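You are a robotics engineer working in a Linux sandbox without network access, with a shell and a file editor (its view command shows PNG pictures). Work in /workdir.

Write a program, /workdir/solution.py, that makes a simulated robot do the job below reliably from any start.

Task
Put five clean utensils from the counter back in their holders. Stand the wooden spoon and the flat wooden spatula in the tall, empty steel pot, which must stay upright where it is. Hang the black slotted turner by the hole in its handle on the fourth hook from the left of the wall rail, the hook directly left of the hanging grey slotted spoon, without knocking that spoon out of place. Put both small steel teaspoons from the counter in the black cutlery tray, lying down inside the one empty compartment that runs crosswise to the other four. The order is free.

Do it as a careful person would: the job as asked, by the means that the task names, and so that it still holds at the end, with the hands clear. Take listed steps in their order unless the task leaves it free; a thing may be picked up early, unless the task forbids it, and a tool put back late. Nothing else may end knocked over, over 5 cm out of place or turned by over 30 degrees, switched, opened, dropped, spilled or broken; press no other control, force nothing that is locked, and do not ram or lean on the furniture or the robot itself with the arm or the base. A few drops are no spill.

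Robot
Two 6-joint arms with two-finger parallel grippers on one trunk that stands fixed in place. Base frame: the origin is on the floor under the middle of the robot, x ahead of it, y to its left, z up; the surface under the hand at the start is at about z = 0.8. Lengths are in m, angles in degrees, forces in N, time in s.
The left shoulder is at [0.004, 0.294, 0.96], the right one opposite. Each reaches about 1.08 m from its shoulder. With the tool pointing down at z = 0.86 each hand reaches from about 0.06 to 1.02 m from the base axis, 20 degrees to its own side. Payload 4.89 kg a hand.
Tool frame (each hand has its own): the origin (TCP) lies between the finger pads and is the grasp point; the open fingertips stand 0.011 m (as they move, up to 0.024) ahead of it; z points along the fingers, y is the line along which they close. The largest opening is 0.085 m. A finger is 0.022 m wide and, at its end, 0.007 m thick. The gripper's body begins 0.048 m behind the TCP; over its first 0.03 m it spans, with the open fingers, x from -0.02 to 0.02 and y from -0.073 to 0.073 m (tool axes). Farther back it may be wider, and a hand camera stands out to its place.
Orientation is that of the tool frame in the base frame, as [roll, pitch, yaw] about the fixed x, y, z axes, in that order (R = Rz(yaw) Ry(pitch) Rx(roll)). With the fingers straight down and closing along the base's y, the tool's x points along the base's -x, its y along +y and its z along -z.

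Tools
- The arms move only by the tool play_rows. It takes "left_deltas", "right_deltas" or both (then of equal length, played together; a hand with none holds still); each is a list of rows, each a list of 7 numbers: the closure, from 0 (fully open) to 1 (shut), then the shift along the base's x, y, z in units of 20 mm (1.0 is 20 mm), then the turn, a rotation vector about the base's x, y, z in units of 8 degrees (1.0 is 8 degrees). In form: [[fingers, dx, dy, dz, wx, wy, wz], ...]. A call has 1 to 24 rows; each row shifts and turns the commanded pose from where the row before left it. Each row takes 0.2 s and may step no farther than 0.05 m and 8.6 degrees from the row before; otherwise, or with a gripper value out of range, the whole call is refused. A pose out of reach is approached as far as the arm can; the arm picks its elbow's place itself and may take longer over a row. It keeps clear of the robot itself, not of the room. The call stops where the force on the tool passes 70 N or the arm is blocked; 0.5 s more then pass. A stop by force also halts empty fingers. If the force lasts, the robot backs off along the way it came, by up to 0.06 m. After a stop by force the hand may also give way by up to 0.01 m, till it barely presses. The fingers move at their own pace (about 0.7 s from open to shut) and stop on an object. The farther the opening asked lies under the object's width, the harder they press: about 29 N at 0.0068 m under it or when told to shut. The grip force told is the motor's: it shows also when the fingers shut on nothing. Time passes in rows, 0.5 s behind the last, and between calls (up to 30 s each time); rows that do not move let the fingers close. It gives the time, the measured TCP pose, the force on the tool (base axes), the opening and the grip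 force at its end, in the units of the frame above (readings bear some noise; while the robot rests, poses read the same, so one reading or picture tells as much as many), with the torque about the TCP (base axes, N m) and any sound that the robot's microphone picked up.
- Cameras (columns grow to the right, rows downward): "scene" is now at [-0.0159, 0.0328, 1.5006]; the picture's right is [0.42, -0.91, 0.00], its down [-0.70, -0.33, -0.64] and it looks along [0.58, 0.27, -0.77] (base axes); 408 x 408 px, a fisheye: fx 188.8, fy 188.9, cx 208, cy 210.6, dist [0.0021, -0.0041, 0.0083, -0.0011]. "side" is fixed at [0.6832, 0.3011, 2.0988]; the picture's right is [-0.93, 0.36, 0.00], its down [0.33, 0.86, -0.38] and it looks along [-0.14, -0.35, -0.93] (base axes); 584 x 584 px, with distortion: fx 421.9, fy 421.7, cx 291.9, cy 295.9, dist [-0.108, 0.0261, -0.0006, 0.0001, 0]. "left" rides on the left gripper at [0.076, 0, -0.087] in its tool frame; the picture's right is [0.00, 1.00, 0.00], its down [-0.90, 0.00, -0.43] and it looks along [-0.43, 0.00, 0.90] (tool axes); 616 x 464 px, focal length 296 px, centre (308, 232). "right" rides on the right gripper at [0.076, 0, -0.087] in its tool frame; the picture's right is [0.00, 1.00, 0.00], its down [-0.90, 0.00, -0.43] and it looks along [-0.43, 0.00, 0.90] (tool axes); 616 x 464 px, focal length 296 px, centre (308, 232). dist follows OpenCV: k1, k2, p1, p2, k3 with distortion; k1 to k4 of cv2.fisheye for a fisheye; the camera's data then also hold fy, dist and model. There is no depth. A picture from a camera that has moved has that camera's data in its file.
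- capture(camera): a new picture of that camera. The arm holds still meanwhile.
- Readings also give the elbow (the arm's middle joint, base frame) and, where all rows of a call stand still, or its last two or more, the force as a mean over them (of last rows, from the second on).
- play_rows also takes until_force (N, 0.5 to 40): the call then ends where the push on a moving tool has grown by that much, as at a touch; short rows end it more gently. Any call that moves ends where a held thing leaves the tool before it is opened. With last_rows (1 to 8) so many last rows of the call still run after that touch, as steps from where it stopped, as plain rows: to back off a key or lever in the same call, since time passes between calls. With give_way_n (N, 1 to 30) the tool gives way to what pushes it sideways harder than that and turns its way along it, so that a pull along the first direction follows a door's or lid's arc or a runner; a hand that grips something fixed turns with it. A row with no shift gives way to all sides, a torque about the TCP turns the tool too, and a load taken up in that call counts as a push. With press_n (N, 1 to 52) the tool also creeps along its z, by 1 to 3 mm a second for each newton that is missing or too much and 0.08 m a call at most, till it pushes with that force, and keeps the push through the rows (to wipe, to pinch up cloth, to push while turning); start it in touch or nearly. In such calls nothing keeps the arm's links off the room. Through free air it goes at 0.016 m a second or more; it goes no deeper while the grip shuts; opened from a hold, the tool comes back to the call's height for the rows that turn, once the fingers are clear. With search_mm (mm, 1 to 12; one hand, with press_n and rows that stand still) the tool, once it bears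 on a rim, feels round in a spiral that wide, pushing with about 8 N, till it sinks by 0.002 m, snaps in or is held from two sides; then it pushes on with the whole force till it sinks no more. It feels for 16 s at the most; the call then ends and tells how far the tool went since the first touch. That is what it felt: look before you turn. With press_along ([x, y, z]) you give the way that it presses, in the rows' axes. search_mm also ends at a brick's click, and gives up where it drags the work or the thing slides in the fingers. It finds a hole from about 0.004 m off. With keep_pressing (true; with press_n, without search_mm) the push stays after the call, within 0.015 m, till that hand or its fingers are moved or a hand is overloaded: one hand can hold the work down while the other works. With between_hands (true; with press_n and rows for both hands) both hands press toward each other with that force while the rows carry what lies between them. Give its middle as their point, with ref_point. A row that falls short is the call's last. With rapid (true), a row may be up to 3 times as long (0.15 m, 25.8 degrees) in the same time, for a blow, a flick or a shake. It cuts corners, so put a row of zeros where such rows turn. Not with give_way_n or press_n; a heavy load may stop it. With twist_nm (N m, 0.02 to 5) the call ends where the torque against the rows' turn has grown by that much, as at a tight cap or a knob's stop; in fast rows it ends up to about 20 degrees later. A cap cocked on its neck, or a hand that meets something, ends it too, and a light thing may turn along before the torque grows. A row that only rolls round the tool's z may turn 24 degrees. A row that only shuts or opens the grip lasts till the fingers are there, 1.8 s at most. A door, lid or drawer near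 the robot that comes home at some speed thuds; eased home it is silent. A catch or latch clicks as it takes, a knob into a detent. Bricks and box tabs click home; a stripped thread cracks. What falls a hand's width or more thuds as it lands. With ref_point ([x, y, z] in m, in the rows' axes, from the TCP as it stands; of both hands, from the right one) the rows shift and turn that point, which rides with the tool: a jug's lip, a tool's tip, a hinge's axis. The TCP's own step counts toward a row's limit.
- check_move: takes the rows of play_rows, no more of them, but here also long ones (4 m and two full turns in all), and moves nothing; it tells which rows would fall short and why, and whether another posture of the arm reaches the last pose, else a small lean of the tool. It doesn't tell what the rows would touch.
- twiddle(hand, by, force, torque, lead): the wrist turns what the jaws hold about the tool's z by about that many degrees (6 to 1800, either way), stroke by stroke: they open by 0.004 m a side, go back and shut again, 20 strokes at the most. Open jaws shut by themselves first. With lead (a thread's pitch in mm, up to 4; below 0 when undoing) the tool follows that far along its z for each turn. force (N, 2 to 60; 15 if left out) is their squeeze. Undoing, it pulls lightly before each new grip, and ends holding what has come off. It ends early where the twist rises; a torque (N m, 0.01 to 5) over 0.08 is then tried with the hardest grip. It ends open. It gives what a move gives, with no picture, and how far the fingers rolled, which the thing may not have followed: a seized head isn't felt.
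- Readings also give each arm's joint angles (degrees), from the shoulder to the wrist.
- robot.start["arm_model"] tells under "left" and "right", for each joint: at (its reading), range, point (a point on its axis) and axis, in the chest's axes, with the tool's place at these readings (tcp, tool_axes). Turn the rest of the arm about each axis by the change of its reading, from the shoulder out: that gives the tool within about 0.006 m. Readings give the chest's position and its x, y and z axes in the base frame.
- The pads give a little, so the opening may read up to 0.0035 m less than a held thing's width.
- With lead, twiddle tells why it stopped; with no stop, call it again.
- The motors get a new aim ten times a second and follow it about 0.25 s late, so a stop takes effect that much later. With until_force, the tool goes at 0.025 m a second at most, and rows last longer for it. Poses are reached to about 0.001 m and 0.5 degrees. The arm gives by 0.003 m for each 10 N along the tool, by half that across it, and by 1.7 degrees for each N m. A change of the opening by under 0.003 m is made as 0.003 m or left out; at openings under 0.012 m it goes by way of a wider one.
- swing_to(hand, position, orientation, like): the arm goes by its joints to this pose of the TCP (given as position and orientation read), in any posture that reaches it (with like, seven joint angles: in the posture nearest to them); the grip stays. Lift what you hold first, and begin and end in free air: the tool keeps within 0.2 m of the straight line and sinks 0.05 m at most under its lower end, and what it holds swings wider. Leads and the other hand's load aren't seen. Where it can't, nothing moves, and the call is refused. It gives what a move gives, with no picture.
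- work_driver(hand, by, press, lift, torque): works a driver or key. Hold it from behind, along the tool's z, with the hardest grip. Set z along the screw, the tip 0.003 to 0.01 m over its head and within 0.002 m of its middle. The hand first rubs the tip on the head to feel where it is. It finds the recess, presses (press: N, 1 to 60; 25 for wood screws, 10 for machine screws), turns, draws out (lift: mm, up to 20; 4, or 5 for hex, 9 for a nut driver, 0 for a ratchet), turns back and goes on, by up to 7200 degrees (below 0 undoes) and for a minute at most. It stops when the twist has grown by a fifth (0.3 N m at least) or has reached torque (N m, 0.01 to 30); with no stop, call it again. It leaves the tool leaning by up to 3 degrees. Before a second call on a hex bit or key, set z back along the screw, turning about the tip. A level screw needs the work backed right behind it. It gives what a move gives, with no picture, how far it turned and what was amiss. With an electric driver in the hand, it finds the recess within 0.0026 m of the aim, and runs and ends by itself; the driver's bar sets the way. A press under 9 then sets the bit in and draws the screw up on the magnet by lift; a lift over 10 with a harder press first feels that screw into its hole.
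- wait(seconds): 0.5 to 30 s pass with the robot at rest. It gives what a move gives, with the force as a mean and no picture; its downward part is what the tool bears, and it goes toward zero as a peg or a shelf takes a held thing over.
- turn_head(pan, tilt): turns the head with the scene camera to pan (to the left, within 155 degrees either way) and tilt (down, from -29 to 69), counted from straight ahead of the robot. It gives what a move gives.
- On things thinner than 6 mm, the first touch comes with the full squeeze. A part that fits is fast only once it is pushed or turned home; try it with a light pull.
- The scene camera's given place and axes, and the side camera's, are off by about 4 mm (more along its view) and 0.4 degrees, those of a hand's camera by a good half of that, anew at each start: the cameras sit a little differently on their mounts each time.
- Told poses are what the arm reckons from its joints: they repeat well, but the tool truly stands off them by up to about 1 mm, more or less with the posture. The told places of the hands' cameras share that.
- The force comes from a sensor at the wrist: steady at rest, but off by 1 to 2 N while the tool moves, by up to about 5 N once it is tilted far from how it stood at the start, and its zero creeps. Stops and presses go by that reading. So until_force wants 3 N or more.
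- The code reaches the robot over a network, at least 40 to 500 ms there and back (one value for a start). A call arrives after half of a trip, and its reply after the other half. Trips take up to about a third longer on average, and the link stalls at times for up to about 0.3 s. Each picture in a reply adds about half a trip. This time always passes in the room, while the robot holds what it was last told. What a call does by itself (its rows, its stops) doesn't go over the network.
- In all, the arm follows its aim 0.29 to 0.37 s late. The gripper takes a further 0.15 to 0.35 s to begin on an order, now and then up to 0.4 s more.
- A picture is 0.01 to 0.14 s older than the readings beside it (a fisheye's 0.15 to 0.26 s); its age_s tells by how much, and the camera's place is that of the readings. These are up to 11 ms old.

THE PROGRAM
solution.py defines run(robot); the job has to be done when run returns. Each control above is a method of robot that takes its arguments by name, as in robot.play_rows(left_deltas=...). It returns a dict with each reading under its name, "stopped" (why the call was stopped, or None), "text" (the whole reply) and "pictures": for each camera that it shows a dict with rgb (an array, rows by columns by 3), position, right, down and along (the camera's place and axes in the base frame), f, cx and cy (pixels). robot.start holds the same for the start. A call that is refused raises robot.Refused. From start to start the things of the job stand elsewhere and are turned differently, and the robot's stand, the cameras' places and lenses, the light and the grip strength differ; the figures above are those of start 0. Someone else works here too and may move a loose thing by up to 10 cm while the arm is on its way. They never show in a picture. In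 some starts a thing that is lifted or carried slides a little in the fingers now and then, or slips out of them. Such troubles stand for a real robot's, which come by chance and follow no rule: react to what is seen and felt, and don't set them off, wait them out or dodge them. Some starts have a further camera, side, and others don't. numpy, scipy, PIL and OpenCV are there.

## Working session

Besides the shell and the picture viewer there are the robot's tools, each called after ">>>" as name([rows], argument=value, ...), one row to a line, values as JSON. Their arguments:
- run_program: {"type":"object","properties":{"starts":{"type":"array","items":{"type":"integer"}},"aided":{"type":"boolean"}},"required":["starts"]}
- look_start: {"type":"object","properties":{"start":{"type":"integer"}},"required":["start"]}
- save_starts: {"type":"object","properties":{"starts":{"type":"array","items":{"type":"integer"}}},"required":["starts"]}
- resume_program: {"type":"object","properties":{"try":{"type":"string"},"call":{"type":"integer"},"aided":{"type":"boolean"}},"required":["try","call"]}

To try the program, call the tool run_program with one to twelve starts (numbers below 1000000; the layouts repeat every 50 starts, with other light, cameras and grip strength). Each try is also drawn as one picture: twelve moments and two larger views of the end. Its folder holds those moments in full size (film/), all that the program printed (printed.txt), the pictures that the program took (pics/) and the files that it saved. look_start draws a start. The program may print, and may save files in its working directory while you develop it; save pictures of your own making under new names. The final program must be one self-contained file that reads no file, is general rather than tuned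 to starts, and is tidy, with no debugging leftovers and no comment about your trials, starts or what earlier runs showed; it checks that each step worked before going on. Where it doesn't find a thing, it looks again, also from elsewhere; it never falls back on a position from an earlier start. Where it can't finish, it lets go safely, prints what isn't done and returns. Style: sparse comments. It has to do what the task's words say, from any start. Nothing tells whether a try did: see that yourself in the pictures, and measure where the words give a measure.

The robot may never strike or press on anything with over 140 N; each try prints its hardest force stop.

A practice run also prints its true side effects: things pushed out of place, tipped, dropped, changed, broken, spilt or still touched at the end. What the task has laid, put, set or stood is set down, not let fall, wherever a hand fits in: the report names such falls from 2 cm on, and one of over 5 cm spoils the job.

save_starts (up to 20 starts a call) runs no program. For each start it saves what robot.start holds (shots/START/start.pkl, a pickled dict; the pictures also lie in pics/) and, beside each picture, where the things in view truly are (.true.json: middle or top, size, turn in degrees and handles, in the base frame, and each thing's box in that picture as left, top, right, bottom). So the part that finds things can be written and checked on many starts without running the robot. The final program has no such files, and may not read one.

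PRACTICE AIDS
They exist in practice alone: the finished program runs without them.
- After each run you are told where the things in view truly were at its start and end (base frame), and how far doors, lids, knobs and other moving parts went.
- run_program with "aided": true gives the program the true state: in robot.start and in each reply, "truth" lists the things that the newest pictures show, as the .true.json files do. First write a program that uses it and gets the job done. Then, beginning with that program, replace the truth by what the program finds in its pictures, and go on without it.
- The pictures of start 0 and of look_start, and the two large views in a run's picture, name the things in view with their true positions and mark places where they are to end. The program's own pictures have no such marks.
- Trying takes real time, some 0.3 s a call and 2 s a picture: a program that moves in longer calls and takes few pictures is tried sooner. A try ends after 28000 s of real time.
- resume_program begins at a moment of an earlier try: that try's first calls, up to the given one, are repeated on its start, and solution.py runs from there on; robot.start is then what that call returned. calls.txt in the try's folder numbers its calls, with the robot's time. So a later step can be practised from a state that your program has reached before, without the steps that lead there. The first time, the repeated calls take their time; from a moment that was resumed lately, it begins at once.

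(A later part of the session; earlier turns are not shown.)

```bash
cd /workdir; cat src/e_grasp.py src/f_job.py
```

```text
# ---------------------------------------------------------------- grasps

def hand_outline(opening):
    """Points on the gripper and its camera, and where the fingertips close, in the tool's frame."""
    half, tip = opening / 2, tip_ahead(opening)
    corners = np.array([(0.011, 0, tip), (0.011, half + 0.007, tip), (0.011, half + 0.013, tip - 0.008),
                        (0.012, half + 0.013, tip - 0.04), (0.016, half + 0.031, tip - 0.051), (0.016, 0.066, -0.064),
                        (0.016, 0.066, -0.074), (0.03, 0.045, -0.1), (0.04, 0.04, -0.2)])
    flank = np.vstack([np.linspace(a, b, int(np.linalg.norm(b - a) / 0.006) + 2) for a, b in zip(corners, corners[1:])])
    camera = list(product(np.linspace(-0.06, 0.1, 17), (-0.02, 0, 0.02), [-0.082]))
    return np.vstack([camera, *(flank * (x, y, 1) for x, y in product((-1, 0, 1), (-1, 1)))])


class Grasp:
    """A way to take a lying utensil, or to drag it with the shut fingers set crosswise on it.
    p and R tell where the utensil's frame then stands in the tool's frame."""

    def __init__(self, arm, utensil, place, choice):
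        flip, spot, (pitch, roll) = choice
        self.arm, self.utensil, self.place, self.choice = arm, utensil, place, choice
        self.heading = place[3] + flip
        self.width, height = utensil.section(spot)
        self.held = np.array([spot, 0, height])
        self.drags = abs(flip) == 90
        self.opening = 0 if self.drags else self.width + 0.014
        frame, R = turn_of(place), tool(flip, pitch, roll)
        hand = hand_outline(self.opening) @ R.T
        depth = (height + hand[:, 2].min()) / R[2, 2]
        self.touch = place[:3] + frame @ (self.held - depth * R[:, 2]), frame @ R
        self.hand = self.touch[0] + hand @ frame.T
        self.R = tool(flip, pitch).T
        self.p = Z * (depth + SLACK) - self.R @ self.held

    def possible(self):
        p, R = self.touch
        height = self.place[2] + turn_of(self.place)[2] @ self.held - COUNTER
        return height > 0.005 and R[2, 2] < -0.64 and self.arm.reaches(p + Z * 0.18, R)

    def merit(self, obstacles):
        """The room round the hand in mm, up to what is plenty, less what the choice costs."""
        flip, spot, tilt = self.choice
        above = np.maximum(self.hand[:, 2:] - obstacles[:, 2], 0)
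        room = np.hypot(cdist(self.hand[:, :2], obstacles[:, :2]), above).min(initial=0.008)
        cost = 50 * abs(spot - self.utensil.spots[0]) + abs(self.arm.twist(*self.touch)) / 200
        if self.drags:
            cost += 9 + 0.15 * abs(tilt[0])
        else:
            cost += np.abs(np.subtract(tilt, self.utensil.tilts[0])) @ (0.15, 0.4) + flip / 200
        return np.interp(1000 * room, (0, 4, 8), (-20, 4, 8)) - cost

    def pose(self, point):
        """Where a point of the held utensil is, and how the utensil is turned."""
        p, R = self.arm.pose
        return p + R @ (self.p + self.R @ point), R @ self.R

    def hand_for(self, point, p, R):
        """The tool's pose that brings a point of the utensil to p, with the utensil turned by R."""
        R = R @ self.R.T
        return p - R @ (self.p + self.R @ point), R

    def sight(self, view, anchor, spans, least, **outline):
        """Corrects p and R from a picture. Spans (m): along and above the utensil, and its pivoting."""
        at, R = self.pose(anchor)
        shape = self.utensil.outline(R, unit(at - view.origin), anchor, **outline)
        moves = [move for move, span in zip([R[:, 0], R[:, 2], turning(shape.reach)], spans) if span]
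        pose = fit([view], shape, at, moves, [span for span in spans if span], R[:, 1])
        if view.score(shape, pose, R[:, 1], whole=False) < least:
            return False
        R = spin(R[:, 1] * pose[3]) @ R
        p, hand = self.arm.pose
        self.p, self.R = hand.T @ (pose[:3] - R @ anchor - p), hand.T @ R
        return True


# ---------------------------------------------------------------- the job

HOOK_SPACING = 0.093
HUNG = np.array([0.016, 0, -0.0205])
# The hole's way along the hook: mm from the tip in x and z, and the handle's greatest angle from upright.
THREAD = [(0.6, -6, 76), (1.4, -9, 68), (2.4, -11.8, 61), (3.9, -13.9, 50), (5.4, -15.2, 42), (7, -16.4, 33),
          (9.4, -17.8, 21), (12.4, -18.6, 10), (14, -19.5, 2)]
NUDGES = [(1.2, 0), (1.2, 1.5), (1.2, -1.5), (2.7, 0), (-0.3, 0)]
SURVEY = [(0.27, 0.2), (0.42, 0.3), (0.54, 0.14), (0.27, -0.2), (0.52, -0.22), (0.4, -0.01)]
WIDER_SURVEY = [(0.33, 0.48), (0.36, -0.42)]


class Job:
    def __init__(self, robot):
        readings = dict(robot.start)
        self.troubles = Setback, robot.Refused
        self.arms = self.left, self.right = Arm(robot, readings, 'left'), Arm(robot, readings, 'right')
        self.surveys, self.carried, self.stale = 0, 0, True
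        self.fixtures, self.lying, self.doubts, self.misses = {}, [], [], Counter()
        self.hook = self.first_views = self.filled_end = self.lean = None

    def nearer_arm(self, p):
        return self.left if p[1] > 0 else self.right

    def clear_hands(self):
        """Parks both arms. What is still held is laid back where it came from."""
        for arm in sorted(self.arms, key=lambda arm: (arm.load is not None, -arm.sign * arm.pose[0][1])):
            if arm.load:
                self.set_down(arm, [arm.load.place, *self.free_places(arm.load)])
            arm.park()

    # Finding things

    def find_hook(self):
        """Finds the hook left of the hanging spoon. The pale wall also shows how each camera sits to its fingers."""
        views = []
        for arm, y in ((self.right, -0.1), (self.left, 0.2)):
            arm.travel(np.array([0.58, y + 0.03 * np.sin(2 * self.surveys), 1.36]), tool(180, -80))
            view, (p, R) = arm.look(masked=False), arm.pose
            fingers = finger_shape(R)
            seen = fit([view], fingers, p, R.T, [0.007] * 3)
            if view.score(fingers, seen) > 0.3:
                view.origin += p - seen[:3]
                arm.camera_offset += R.T @ (p - seen[:3])
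            view.mask_fingers(arm.width)
            views.append(view)
        coarse, fine = (TURNER.outline(dipped(180, 90), X, HOLE, -44, DARK, step) for step in (0.006, 0.001))
        hole = fit(views, coarse, (0.91, -0.14, 1.4), [2 * X, Y, 2 * Z], [0.05, 0.22, 0.05])
        hole = fit(views, fine, hole, [X, Y, Z])
        if min(view.score(fine, hole) for view in views) > 0.5:
            self.hook = hole[:3] + (-0.0177, HOOK_SPACING, 0.0204)

    def survey(self, kinds):
        """Looks over the counter, each time from other places."""
        if self.hook is None:
            self.find_hook()
        shift = bearing(140 * self.surveys) * 0.04 * (self.surveys > 0)
        views = []
        for arm in self.arms:
            self.arms[arm is self.left].park()
            spots = [spot for spot in SURVEY + WIDER_SURVEY * (self.surveys > 1) if self.nearer_arm(spot) is arm]
            views += [arm.look_down(shift + (*spot, TRAVEL + 0.087)) for spot in spots]
        self.clear_hands()
        self.surveys += 1
        self.first_views = self.first_views or deepcopy(views)
        for shape in (TRAY, POT, BOWL, DISH, SCALES):
            for _, place in find(views, shape, 0.004, 0.45)[:1]:
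                self.fixtures[shape] = place
        falls = [arm.lost for arm in self.arms if arm.lost and arm.lost[0] in kinds]
        found = [(9, kind, place) for kind, near in falls for place in self.propped(views, kind, near)]
        for view, (shape, place) in product(views, self.fixtures.items()):
            view.hide(shape.at(place))
        for kind in kinds:
            found += [(support, kind, place) for support, place in find(views, kind.lying, kind.cell, kind.least.afar)]
        self.lying = []
        for support, kind, place in sorted(found, key=lambda entry: -entry[0] / (1 + self.doubted(entry[2]))):
            missing = sum(other is kind for other, _ in self.lying) < 1 + (kind is TEASPOON)
            others = (other.lying.at(there) for other, there in self.lying)
            if missing and support > 1 and not overlaps(kind.lying.at(place), others):
                self.lying.append((kind, place))
        self.stale = False

    def propped(self, views, utensil, near):
        """Places where a utensil that fell near a point leans on something, other than inside the compartment."""
        middle, heading = self.compartment()
        outlines = []
        for novelty, place in find_new(views, self.first_views, utensil.close, utensil.cell, near):
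            outline = utensil.close.at(place)
            if novelty > 0.26 and not overlaps(outline, outlines):
                outlines.append(outline)
                stowed = (abs((outline - middle) @ spin(Z * heading)) < (0.137, 0.036, 0.04)).all()
                if not stowed and place[2] + utensil.close.reach * abs(turn_of(place)[2, 0]) > COUNTER + 0.022:
                    yield place

    def doubted(self, place):
        return sum(np.linalg.norm(place[:2] - doubt[:2]) < 0.02 for doubt in self.doubts)

    def fixture(self, shape, view=None):
        """A holder's place, measured anew if a view is given."""
        if shape not in self.fixtures:
            raise Setback('the holder was not found')
        if view:
            place = view.settle(shape, self.fixtures[shape], 0.012)
            if view.score(shape, place, whole=False) < 0.25:
                raise Setback('the holder is not where it was')
            self.fixtures[shape] = place
        return self.fixtures[shape]

    # Taking up and putting back

    def obstacles(self):
        things = [*self.fixtures.items(), *((kind.lying, there) for kind, there in self.lying)]
        return np.vstack([np.empty((0, 3)), *(shape.at(there) for shape, there in things)])

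    def plan(self, utensil, place, arms):
        obstacles = self.obstacles()
        obstacles = obstacles[np.linalg.norm(obstacles[:, :2] - place[:2], axis=1) < 0.25]
        choices = [*product(utensil.flips, utensil.spots, utensil.tilts),
                   *product((90, -90), utensil.spots, product((0, 8, -8, 16, -16), [0]))]
        grasps = [Grasp(arm, utensil, place, choice) for choice in choices for arm in arms]
        grasps = [grasp for grasp in grasps if grasp.possible()]
        grasps.sort(key=lambda grasp: 2 * arms.index(grasp.arm) + 6 * self.misses[utensil, grasp.choice]
                    - grasp.merit(obstacles))
        for grasp in grasps[:30]:
            if grasp.arm.gets_to(*grasp.touch):
                return grasp
        raise Setback(f'the {utensil.name} is out of reach')

    def confirm(self, utensil, place, view, whole):
        """The utensil's place in a closer view. Where only a part shows, its place lengthwise is left as it was."""
        shape, least = utensil.close, utensil.least.above if whole else utensil.least.between_fingers
        if whole:
            seen = view.settle(shape, place, 0.012)
        else:
            seen = fit([view], shape, place, [bearing(place[3] + 90), turning(shape.reach)], [0.005] * 2)
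        if view.score(shape, seen, whole=whole) < least:
            self.doubts.append(place)
            raise Setback(f'the {utensil.name} is not where it was')
        return seen

    def miss(self, grasp, reason):
        self.misses[grasp.utensil, grasp.choice] += 1
        return Setback(f'{reason} at the {grasp.utensil.name}')

    def take(self, kinds, arms=None):
        """Picks up a utensil of one of the kinds, looking at it twice on the way down."""
        listed = [i for i, (kind, _) in enumerate(self.lying) if kind in kinds]
        if not listed:
            raise Setback(f'no {" or ".join(kind.name for kind in kinds)} is in sight')
        utensil, place = self.lying.pop(listed[0])
        grasp = self.plan(utensil, place, arms or sorted(self.arms, key=lambda arm: arm is not self.nearer_arm(place)))
        arm = grasp.arm
        eye = place[:3] + bearing(grasp.heading) * (utensil.lying.reach - 0.035) + Z * 0.28
        place = self.confirm(utensil, place, arm.look_down(eye, grasp.heading), whole=True)
        grasp = self.plan(utensil, place, [arm])
        p, R = grasp.touch
        arm.move(p + Z * 0.15, R)
        arm.grip(grasp.opening)
        if arm.feel(p + Z * 0.06, R, pace=0.11):
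            raise self.miss(grasp, 'something is in the way')
        grasp = Grasp(arm, utensil, self.confirm(utensil, place, arm.look(), whole=False), grasp.choice)
        p, R = grasp.touch
        if not arm.feel(p + Z * 0.008, R, pace=0.11):
            arm.feel(p - Z * 0.005, R)
        if arm.pose[0][2] > p[2] + (0.02 if grasp.drags else 0.003):
            raise self.miss(grasp, 'a finger came down on something')
        if grasp.drags:
            self.drag(grasp)
            raise Setback(f'the {utensil.name} had to be drawn clear first')
        arm.shift(Z * SLACK)
        arm.grip(0)
        if not EMPTY < arm.width < grasp.width + 0.008:
            arm.grip(grasp.opening)
            raise self.miss(grasp, 'the grip failed')
        arm.load = grasp
        self.carried += 1
        arm.rise(p[2] + 0.135)
        return arm

    def room(self, utensil, place):
        return cdist(utensil.lying.at(place)[:, :2], self.obstacles()[:, :2]).min(initial=1)

    def drag(self, grasp):
        """Draws a hemmed-in utensil to where the fingers have room."""
        def room_along(way):
            return sum(self.room(grasp.utensil, grasp.place + length * way) for length in (0.01, 0.02, 0.035))

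        way = max((np.r_[bearing(grasp.place[3] + turn), 0, 0] for turn in range(0, 360, 30)), key=room_along)
        grasp.arm.shift(Z * -0.0012)
        grasp.arm.feel(grasp.arm.aim[0] + 0.035 * way[:3], grasp.arm.aim[1], force=12, pace=0.06)
        grasp.arm.shift(Z * 0.02)

    def free_places(self, grasp):
        """The clearest places on the counter for a held utensil."""
        spots = product((0.34, 0.39, 0.44), (0.1, 0.15, 0.2, 0.25))
        places = [np.array([x, y, COUNTER, grasp.place[3], 0]) for x, y in spots]
        return sorted(places, key=lambda place: -self.room(grasp.utensil, place))[:3]

    def set_down(self, arm, places):
        for place in places:
            p, R = arm.load.hand_for(np.zeros(3), place[:3], turn_of(place))
            arm.travel(p + Z * 0.15, R, pace=0.6)
            arm.feel(p - Z * 0.005, R, pace=0.08)
            if arm.pose[0][2] < p[2] + 0.02 or place is places[-1]:
                arm.release(0.014)
                self.carried -= 1
                return

    # The turner

    def sight_hook(self):
        """Pins down the hook's tip with the right camera from the front and the left one from the side."""
        if self.hook is None:
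            raise Setback('the hanging spoon was not found')
        self.right.travel(self.hook + (-0.14, 0, -0.015), tool(180, -58))
        front = self.right.look()
        self.right.move((0.55, -0.15, 1.2), tool(180, -25))
        self.left.travel(*camera_at(self.hook + (-0.115, 0.195, -0.04), self.hook + (-0.003, 0, -0.005)))
        side, tip = self.left.look(), self.hook
        for view, moves in ((front, [Y]), (side, [X, Z]), (front, [Y])):
            shape = hook_shape(unit(tip - view.origin))
            pose = fit([view], shape, tip, moves, [0.008] * len(moves))
            if view.score(shape, pose) < 0.05:
                raise Setback('the hook is not clear to see')
            tip = pose[:3]
        return tip

    def watch_handle(self, span):
        """Where the held turner's hole is, by the left camera, or None if the handle is not near where it should be."""
        grasp, view, spans = self.right.load, self.left.look(), (span, span, span / 2)
        seen = grasp.sight(view, HOLE + X * 0.03, spans, 0.55, last=-80, looks=DARK, step=0.001)
        return grasp.pose(HOLE)[0] if seen else None

    def hang(self):
        """Threads the turner's hole over the hook's tip and lets go once the hook is felt to bear it."""
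        tip = self.sight_hook()
        arm = self.take([TURNER], [self.right])
        grasp = arm.load

        def hand(hole, angle, heading=0):
            return grasp.hand_for(HOLE, hole, dipped(180 + heading * np.clip((angle - 45) / 20, 0, 1), 92.5 - angle))

        def entry(angle):
            return tip + 0.007 * dipped(180, -angle)[:, 0]

        def approach():
            for angle, heading in product(range(76, 62, -2), (0, 6, 12)):
                if arm.reaches(*hand(entry(angle) + Z * 0.004, angle, heading)):
                    return angle, heading
            raise Setback('the hook is out of reach with this grip')

        def poise(nudge, angle, heading):
            for offset in ((-0.022, 0, 0.004), (0, 0, 0.004), 0, 0, 0, 0):
                if arm.feel(*hand(entry(angle) + nudge + offset, angle, heading), force=8, pace=0.11):
                    return False
                hole = self.watch_handle(0.012)
                if hole is None or np.linalg.norm(hole - entry(angle) - nudge) < 0.001:
                    break
            return hole is not None

        def thread(nudge, angle, heading):
            way = [(entry(angle) + nudge, angle)]
            for x, z, limit in THREAD:
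                hole, turn = tip + nudge + (x / 1000, 0, z / 1000), min(limit, angle)
                turn = next((t for t in range(turn, turn + 12) if arm.reaches(*hand(hole, t, heading))), turn)
                jammed = arm.feel(*hand(hole, turn, heading), force=12, pace=0.1 if len(way) == 1 else 0.3)
                seen = self.watch_handle(0.008)
                if jammed or len(way) < 3 and (seen is None or seen[2] > hole[2] + 0.003):
                    break
                way.append((hole, turn))
            else:
                if arm.feel(arm.pose[0] - Z * 0.009, arm.pose[1], force=3, pace=0.02):
                    return True
            for hole, turn in way[::-1]:
                arm.feel(*hand(hole, turn, heading), force=20, pace=0.3)
            return False

        angle, heading = approach()
        below = hand(tip + (-0.12, 0, -0.08), angle, heading)
        arm.move(*hand(tip + (-0.045, 0, 0), angle, heading), via=[below], pace=0.7)
        for x, y in NUDGES:
            if self.watch_handle(0.025) is None:
                break
            nudge = np.array([x, y, 0]) / 1000
            angle, heading = approach()
            if poise(nudge, angle, heading) and thread(nudge, angle, heading):
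                arm.release(0.016)
                return
            self.watch_handle(0.012)
            for offset in ((0, 0, 0.005), (-0.04, 0, 0.005)):
                arm.feel(*hand(entry(angle) + offset, angle, heading), force=20, pace=0.11)
        raise Setback('the turner did not go on the hook')

    def count_hung(self):
        if self.hook is None:
            return 0
        self.right.travel(np.array([0.6, self.hook[1], 1.36]), tool(180, -80))
        view, shape = self.right.look(), TURNER.outline(dipped(180, 90), X, HOLE, -44, DARK, 0.001)
        pose = fit([view], shape, self.hook + HUNG, [Y, Z, turning(0.1)], [0.012] * 3, X)
        return int(view.score(shape, pose, X) > 0.5)

    # The teaspoons

    def compartment(self, view=None):
        """The crosswise compartment's middle, and the heading along it towards the robot."""
        tray = self.fixture(TRAY, view)
        return tray[:3] + spin(Z * tray[3]) @ COMPARTMENT, 180 + wrap(2 * tray[3]) / 2

    def lay(self):
        middle, heading = self.compartment()
        arm = self.take([TEASPOON])
        grasp = arm.load
        flip, _, (pitch, _) = grasp.choice
        end = flip if self.filled_end is None else 180 - self.filled_end
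        dip = max(pitch - 30, 0)

        def hand():
            place = middle + 0.038 * bearing(heading + end) + Z * 0.06 * np.sin(np.radians(dip))
            return grasp.hand_for(np.zeros(3), place, dipped(heading + flip + 5, -dip if flip else dip))

        p, R = hand()
        along, here = bearing(heading), arm.pose[0]
        over = np.r_[p[:2], here[2]]
        arm.move(over, R, via=[(over + along * ((here - over) @ along), R)], pace=0.7)
        middle, heading = self.compartment(arm.look())
        p, R = hand()
        arm.move(p + Z * 0.065, R, pace=0.5)
        arm.feel(p - Z * 0.004, R, pace=0.07)
        if arm.pose[0][2] > p[2] + 0.016:
            raise Setback('the teaspoon does not go into the compartment')
        arm.shift(Z * 0.002)
        arm.release(0.008)
        arm.rise(0.9)

    def count_laid(self):
        """Counts by the length over which the compartment's plain floor is covered."""
        middle, heading = self.compartment()
        view = self.right.look_down(middle + 0.08 * bearing(heading) + Z * 0.28, heading)
        along, across = np.meshgrid(np.arange(-0.122, 0.123, 0.002), np.arange(-0.02, 0.021, 0.001))
        grid = np.dstack([along, across, np.full_like(along, 0.004)])
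        edges = view.sample(edge_field(view.images['grey'], 1.0, 0.1), view.project(middle + grid @ spin(Z * -heading)))
        covered = along[0, np.linalg.norm(edges, axis=2).max(0) > 0.5]
        count = int(np.digitize(0.002 * len(covered), (0.08, 0.17)))
        self.filled_end = 180 * (covered.mean() < 0) if count else None
        return count

    # The wooden utensils

    def stand(self):
        """Leans the utensil, head down, the way it would slide to by itself; the second goes beside the first."""
        pot = self.fixture(POT)[:3] + Z * 0.004
        spatula_first = self.lean is None and any(kind is SPATULA for kind, _ in self.lying)
        arm = self.take([SPATULA] if spatula_first else [SPATULA, SPOON], self.arms)
        grasp, watcher = arm.load, self.arms[arm is self.left]
        if grasp.held[0] > 0:
            self.set_down(arm, self.free_places(grasp))
            return
        if self.lean is None:
            ways = [(azimuth(pot - arm.shoulder) + arm.sign * 8, 53, inset) for inset in (0.042, 0.034)]
        else:
            ways = [(self.lean + turn * arm.sign, 55, inset) for inset in (0.044, 0.034) for turn in (20, -20)]

        def hand(way, inset, height):
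            return grasp.hand_for(FOOT, pot - inset * bearing(way[0]) + Z * height, dipped(180 + way[0], way[1]))

        arm.move(*hand(ways[0], 0.02, 0.2), pace=0.7)
        posts = [camera_at(pot + 0.26 * bearing(ways[0][0] - aside * arm.sign) + Z * 0.4, pot + Z * 0.17)
                 for aside in (80, 95, 110, 65, 50)]
        watcher.travel(*max(posts, key=lambda post: watcher.reaches(*post)))
        for way in ways:
            view = watcher.look()
            pot = self.fixture(POT, view)[:3] + Z * 0.004
            if not grasp.sight(view, grasp.held, (0, 0.006, 0.06), 0.25, last=75):
                raise Setback(f'the {grasp.utensil.name} has shifted in the fingers')
            arm.move(*hand(way, 0.02, 0.15), pace=0.5)
            if not arm.feel(*hand(way, way[2], 0.03), force=3, pace=0.11):
                arm.feel(*hand(way, way[2], -0.012), force=3)
            if grasp.pose(FOOT)[0][2] < pot[2] + 0.02:
                arm.release(0.006)
                arm.grip(0.04)
                self.lean = way[0] if self.lean is None else self.lean
                return
            arm.move(*hand(way, 0.02, 0.2), pace=0.3)
        raise Setback(f'the {grasp.utensil.name} does not go down into the pot')

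    def count_stood(self):
        pot = self.fixture(POT)[:3]
        lean = azimuth(pot - self.right.shoulder) if self.lean is None else self.lean
        view = self.nearer_arm(pot).look_down(pot + 0.07 * bearing(lean) - X * 0.04 + Z * 0.46)
        R = dipped(180 + lean, 50)
        rim = pot + 0.052 * bearing(lean) + Z * 0.12
        shape = SPOON.outline(R, unit(rim - view.origin), np.zeros(3), -10)
        for count in range(2):
            pose = fit([view], shape, rim, [R[:, 0], R[:, 1], turning(0.1)], [0.02, 0.045, 0.08])
            if view.score(shape, pose) < 0.35:
                return count
            view.hide(shape.at(pose), shape.channel)
        return 2

    # All of it

    def attempt(self, step):
        """Clears the hands and runs a step. Returns what it gives, or None after a setback."""
        try:
            self.clear_hands()
            return step()
        except self.troubles as trouble:
            print(f'Setback: {trouble}')
            self.stale = True
            return None

    def refresh(self, kinds):
        """Surveys the counter if things may have moved. Returns whether it did."""
        stale = self.stale
        if stale:
            self.attempt(lambda: self.survey(kinds))
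        return stale

    def chore(self, kinds, wanted, do, count):
        """Repeats a step till the holder shows as many things as wanted. Returns whether it does."""
        done = self.carried = 0
        for _ in range(wanted + 8):
            self.refresh(kinds)
            self.attempt(do)
            refreshed = self.refresh(kinds)
            propped = sum(place[2] != COUNTER for _, place in self.lying)
            done, before = min(self.attempt(count) or 0, self.carried - propped), done
            if done >= wanted:
                return True
            self.stale |= done <= before and not refreshed
        return False


def run(robot):
    job = Job(robot)
    chores = [('the turner on its hook', [TURNER, TEASPOON, SPATULA, SPOON], 1, job.hang, job.count_hung),
              ('both teaspoons in the tray', [TEASPOON, SPATULA, SPOON], 2, job.lay, job.count_laid),
              ('the wooden spoon and spatula in the pot', [SPATULA, SPOON], 2, job.stand, job.count_stood)]
    for name, *chore in chores:
        print(f'{"Done" if job.chore(*chore) else "Not done"}: {name}')
    job.attempt(job.clear_hands)
```

```bash
cd /workdir; cat src/a_core.py src/b_arm.py src/x_dbg.py
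```

```text
"""Hangs the turner on its hook, lays the teaspoons in the cutlery tray and stands the wooden utensils in the pot."""

from collections import Counter, namedtuple
from copy import deepcopy
from itertools import product

import cv2
import numpy as np
from scipy import fft, ndimage
from scipy.spatial.distance import cdist
from scipy.spatial.transform import Rotation

X, Y, Z = np.eye(3)
COUNTER = 0.8
WORKTOP = (0.17, 0.9), (-0.55, 0.45)
TRAVEL = 1.14
FULL_OPENING = 0.085
EMPTY = 0.0015
SLACK = 0.0008
HAND_LENGTH = 0.2422
CAMERA = np.array([0.076, 0, -0.087])
CAMERA_AXES = np.array([[0, 1, 0], [-0.90245, 0, -0.4308], [-0.4308, 0, 0.90245]])


class Setback(Exception):
    """A step did not work out; the job may be tried again."""


# ---------------------------------------------------------------- geometry

def unit(v):
    return np.asarray(v, float) / np.linalg.norm(v)


def wrap(degrees):
    return (degrees + 180) % 360 - 180


def spin(vector):
    return Rotation.from_rotvec(vector, degrees=True).as_matrix()


def spin_of(R):
    return Rotation.from_matrix(R).as_rotvec(degrees=True)


def bearing(degrees):
    return spin(Z * degrees)[:, 0]


def azimuth(v):
    return np.degrees(np.arctan2(v[1], v[0]))


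def tool(heading, pitch=0.0, roll=0.0):
    """Fingers down, camera towards heading; pitch swings the fingers towards the camera's side."""
    return spin(Z * heading) @ spin(Y * -pitch) @ spin(X * roll) @ np.diag([1.0, -1.0, -1.0])


def dipped(heading, dip):
    """The turn of a utensil whose head points towards heading and by dip downwards."""
    return spin(Z * heading) @ spin(Y * dip)


def turn_of(poses, axis=Z):
    """The turns of poses (x, y, z, angle about the axis, dip)."""
    return spin(poses[..., 3:4] * axis) @ spin(poses[..., 4:5] * Y)


def camera_at(eye, target):
    """The tool's pose that has its camera, from below the fingers, look from eye at target."""
    along = unit(target - eye)
    right = unit(np.cross(Z, along))
    R = np.column_stack([right, np.cross(along, right), along]) @ CAMERA_AXES
    return eye - R @ CAMERA, R


def swing_and_heading(R):
    """Splits the tool's turn into a swing of the fingers from straight down and the camera's heading."""
    axis = np.cross(-Z, R[:, 2])
    size = np.linalg.norm(axis)
    swing = axis * np.degrees(np.arctan2(size, -R[2, 2])) / max(size, 1e-9)
    return swing, azimuth(spin(-swing) @ R[:, 0])


def tip_ahead(opening):
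    """How far the fingertips stand ahead of the TCP."""
    return np.sqrt(0.0573 ** 2 - (opening / 2 - 0.006) ** 2) - 0.0333


# ---------------------------------------------------------------- arms

class Arm:
    """One arm. Its poses are a position p and a rotation matrix R of the tool."""

    def __init__(self, robot, readings, side):
        self.robot, self.readings, self.side = robot, readings, side
        self.sign = 1 if side == 'left' else -1
        self.shoulder = np.array([0.06, 0.42 * self.sign, 0.96])
        self.closure = 1 - min(self.width / FULL_OPENING, 1)
        self.aim = self.pose
        self.camera_offset = np.zeros(3)
        self.load = self.lost = None

    def read(self, name):
        return np.array(self.readings[f'{self.side}_{name}'], float)

    @property
    def pose(self):
        return self.read('position'), Rotation.from_euler('xyz', self.read('orientation'), degrees=True).as_matrix()

    @property
    def width(self):
        return float(self.read('gripper_width'))

    def plane(self, p, R):
        """Azimuth of the upright plane in which the arm folds."""
        wrist = p - HAND_LENGTH * R[:, 2] - self.shoulder
        return azimuth(wrist) + self.sign * np.degrees(np.arcsin(0.127 / max(np.hypot(*wrist[:2]), 0.128)))

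    def stretch(self, p, R):
        """The distance that upper arm and forearm have to span."""
        axis = bearing(self.plane(p, R) + 90)
        wrist = p - HAND_LENGTH * R[:, 2] - 0.1 * unit(np.cross(R[:, 2], axis)) + self.sign * 0.127 * axis
        return np.linalg.norm(wrist - self.shoulder)

    def twist(self, p, R):
        """Roughly the last joint's angle from the middle of its range."""
        return wrap(swing_and_heading(R)[1] - self.plane(p, R) - 180)

    def reaches(self, p, R):
        wrist = p - HAND_LENGTH * R[:, 2]
        own, other = (np.linalg.norm((wrist - self.shoulder * (1, side, 1))[:2]) for side in (1, -1))
        return self.stretch(p, R) <= 0.806 and abs(self.twist(p, R)) <= 160 and own > 0.26 and other > 0.315

    def over(self, p, R):
        """The pose above another at a height that clears all on the counter, drawn in as far as the reach needs."""
        places = np.r_[p[:2], TRAVEL] + np.outer(np.arange(0, 0.2, 0.01), unit((self.shoulder - p) * (1, 1, 0)))
        return next((place for place in places if self.stretch(place, R) <= 0.795), places[-1]), R

    def gets_to(self, p, R):
        """Asks the robot whether the hand can come down to a pose."""
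        over = self.over(p, R)
        rows = self.rows(self.line(self.aim, over, 3) + self.line(over, (p, R), 2))
        return 'fall short' not in self.robot.check_move(**rows)['text']

    def rows(self, poses):
        steps = [(self.closure, *(p - before) / 0.02, *spin_of(R @ turn.T) / 8)
                 for (before, turn), (p, R) in zip([self.aim, *poses], poses)]
        return {self.side + '_deltas': np.array(steps).tolist()}

    def play(self, poses, **options):
        """Runs through the poses, one a row. Returns why it stopped early, or None."""
        for first in range(0, len(poses), 24):
            chunk = poses[first:first + 24]
            self.readings.update(self.robot.play_rows(**self.rows(chunk), **options))
            self.aim = chunk[-1]
            miss, turn = self.pose[0] - self.aim[0], spin_of(self.pose[1] @ self.aim[1].T)
            distance, angle = np.linalg.norm(miss), np.linalg.norm(turn)
            stopped = self.readings['stopped'] or ('it fell short' if distance > 0.01 or angle > 4 else None)
            # The arm comes to rest a little off its aim, so only a share of a small miss is put down to the aim.
            share = 1 if stopped or distance > 0.0025 or angle > 1.5 else 0.25
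            self.aim = self.aim[0] + share * miss, spin(share * turn) @ self.aim[1]
            if self.load and self.width < EMPTY:
                self.lost = self.load.utensil, self.load.pose(np.zeros(3))[0]
                self.release(0.014)
                raise Setback(f'the {self.lost[0].name} slipped out')
            if stopped:
                return stopped
        return None

    def line(self, start, end, pace):
        """Poses from start to end, turning the way round that the wrist allows."""
        ends = [np.r_[p, swing_and_heading(R)[0], self.plane(p, R) + 180 + self.twist(p, R)] for p, R in (start, end)]
        change = ends[1] - ends[0]
        turn = np.linalg.norm(change[3:6]) + abs(change[6])
        count = int(max(np.linalg.norm(change[:3]) / 0.045, turn / 8) / pace) + 1
        return [(v[:3], spin(v[3:6]) @ tool(v[6])) for v in np.linspace(*ends, count + 1)[1:]]

    def move(self, p, R, via=(), pace=1.0):
        stops = [self.aim, *via, (np.array(p), R)]
        poses = [pose for leg in zip(stops, stops[1:]) for pose in self.line(*leg, pace)]
        stopped = self.play(poses + poses[-1:] * 2)
        if stopped:
            raise Setback(f'the {self.side} arm did not get through: {stopped}')

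    def shift(self, step, pace=0.5):
        p, R = self.pose
        self.move(p + step, R, pace=pace)

    def rise(self, height):
        if self.pose[0][2] < height - 0.005:
            self.shift(Z * (height - self.pose[0][2]))

    def feel(self, p, R, force=4.0, pace=0.045):
        """Creeps to a pose till it touches something. Returns whether it did."""
        return bool(self.play(self.line(self.aim, (p, R), pace), until_force=force))

    def grip(self, opening):
        self.closure = 1 - opening / FULL_OPENING
        self.play([self.aim] * 2)

    def release(self, room):
        self.load = None
        self.grip(min(self.width + room, FULL_OPENING))

    def travel(self, p, R, pace=1.0):
        """Goes to a pose over all that stands on the counter. Empty fingers open."""
        self.closure = self.closure if self.load else 0
        self.move(p, R, via=[self.over(*end) for end in (self.pose, (p, R)) if end[0][2] < TRAVEL - 0.02], pace=pace)

    def park(self):
        place = np.array([0.38, 0.58 * self.sign, TRAVEL])
        if np.linalg.norm(self.pose[0] - place) > 0.01:
            if self.width < FULL_OPENING - 0.005:
                self.shift(-0.1 * self.pose[1][:, 2], pace=0.35)
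            self.travel(place, tool(180))

    def look(self, masked=True):
        self.readings.update(self.robot.capture(camera=self.side))
        picture = self.readings['pictures'][self.side]
        return View(picture, self.pose[1] @ self.camera_offset, self.width if masked else None)

    def look_down(self, eye, heading=180):
        self.travel(eye - tool(heading) @ CAMERA, tool(heading))
        return self.look()


import pickle, sys, time
class Dbg:
    n = 0; log = None; rd = None
def note(*a):
    if Dbg.log is None: Dbg.log = open('log.txt', 'w')
    print(*a, file=Dbg.log, flush=True)
np.set_printoptions(precision=4, suppress=True, linewidth=220)
def _caller(k=2):
    f = sys._getframe(k); names = []
    while f and len(names) < 3:
        n = f.f_code.co_name
        if n not in ('look_down', 'travel', 'shift', 'rise', 'release', '<genexpr>', '<listcomp>') and not n.startswith('_'): names.append(n)
        f = f.f_back
    return names
_look = Arm.look
def _look2(self, masked=True):
    v = _look(self, masked); tag = _caller()[0]
    p = dict(self.readings['pictures'][self.side]); p.update(tag=tag, cam=self.side, off=self.camera_offset.copy())
    p['truth'] = self.readings.get('truth'); p['read'] = {k: x for k, x in self.readings.items() if k != 'pictures'}
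    with open(f'shot{Dbg.n:03d}_{tag}.pkl', 'wb') as f: pickle.dump(p, f)
    v.idx = Dbg.n; note('shot', Dbg.n, tag, self.side); Dbg.n += 1
    return v
Arm.look = _look2
_play = Arm.play
def _play2(self, poses, **o):
    c = _caller()
    try: return _play(self, poses, **o)
    finally:
        r = self.readings
        note(f"{r['clock']:.0f}", self.side[0], '<'.join(c[:2]), self.pose[0], 'err', np.round((self.pose[0] - poses[-1][0]) * 1000, 1), 'F', self.read('contact_force'), 'w', self.width, 'j7', self.read('joint angles')[-1], (r['stopped'] or '')[:90], r.get('sound', '') or '')
Arm.play = _play2
_score = View.score
def _score2(self, shape, pose, axis=Z, whole=True):
    s = _score(self, shape, pose, axis, whole); c = _caller()
    if c[0] not in ('find', 'find_new', 'support'):
        if c[0] != 'count_laid' or s > 0.15: note('   score', '<'.join(c[:2]), round(float(s), 2), pose)
        with open('fits.pkl', 'ab') as f: pickle.dump((getattr(self, 'idx', -1), self.project(shape.points @ turn_of(pose, axis).T + pose[:3]), s), f)
    return s
View.score = _score2
_find = find
def find(views, shape, cell, least):
    t = time.process_time(); r = _find(views, shape, cell, least); u = []
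    for s, p in r:
        if all(np.linalg.norm(p[:2] - q[:2]) > 0.02 for _, q in u): u.append((s, p))
    note('find', round(shape.reach, 3), round(time.process_time() - t, 1), *[f'{s:.2f}@({p[0]:.3f},{p[1]:.3f},{p[3]:.0f})' for s, p in u[:5]])
    return r
_raised = find_new
def find_new(views, earlier, shape, cell, near):
    t = time.process_time(); r = _raised(views, earlier, shape, cell, near); u = []
    for s, p in r:
        if all(np.linalg.norm(p[:2] - q[:2]) > 0.02 for _, q in u): u.append((s, p))
    note('raised', near, round(time.process_time() - t, 1), *[f'{s:.2f}@({p[0]:.3f},{p[1]:.3f},{p[2]:.3f},{p[3]:.0f},{p[4]:.0f})' for s, p in u[:5]])
    return r
_plan = Job.plan
def _plan2(self, utensil, place, arms):
    g = _plan(self, utensil, place, arms)
    note('plan', utensil.name, place, g.arm.side, g.choice, round(g.merit(self.obstacles()), 1)); return g
Job.plan = _plan2
_sight = Grasp.sight
def _sight2(self, view, anchor, spans, least, **o):
    a, R = self.pose(anchor); ok = _sight(self, view, anchor, spans, least, **o); b, Q = self.pose(anchor)
    note('   sight', ok, np.round(R.T @ (b - a) * 1000, 1), round(spin_of(R.T @ Q)[1], 1), *(['hole', np.round(self.pose(HOLE)[0], 4)] if self.utensil is TURNER else [])); return ok
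Grasp.sight = _sight2
_dig = np.digitize
class _NP:
    def __getattr__(s, k): return getattr(_np, k)
    def digitize(s, v, b): note('   covered', v); return _dig(v, b)
_np = np; np = _NP()
_print = print
def print(*a, **k):
    _print(*a, **k)
    if 'file' not in k: note('PRINT', *a)
```

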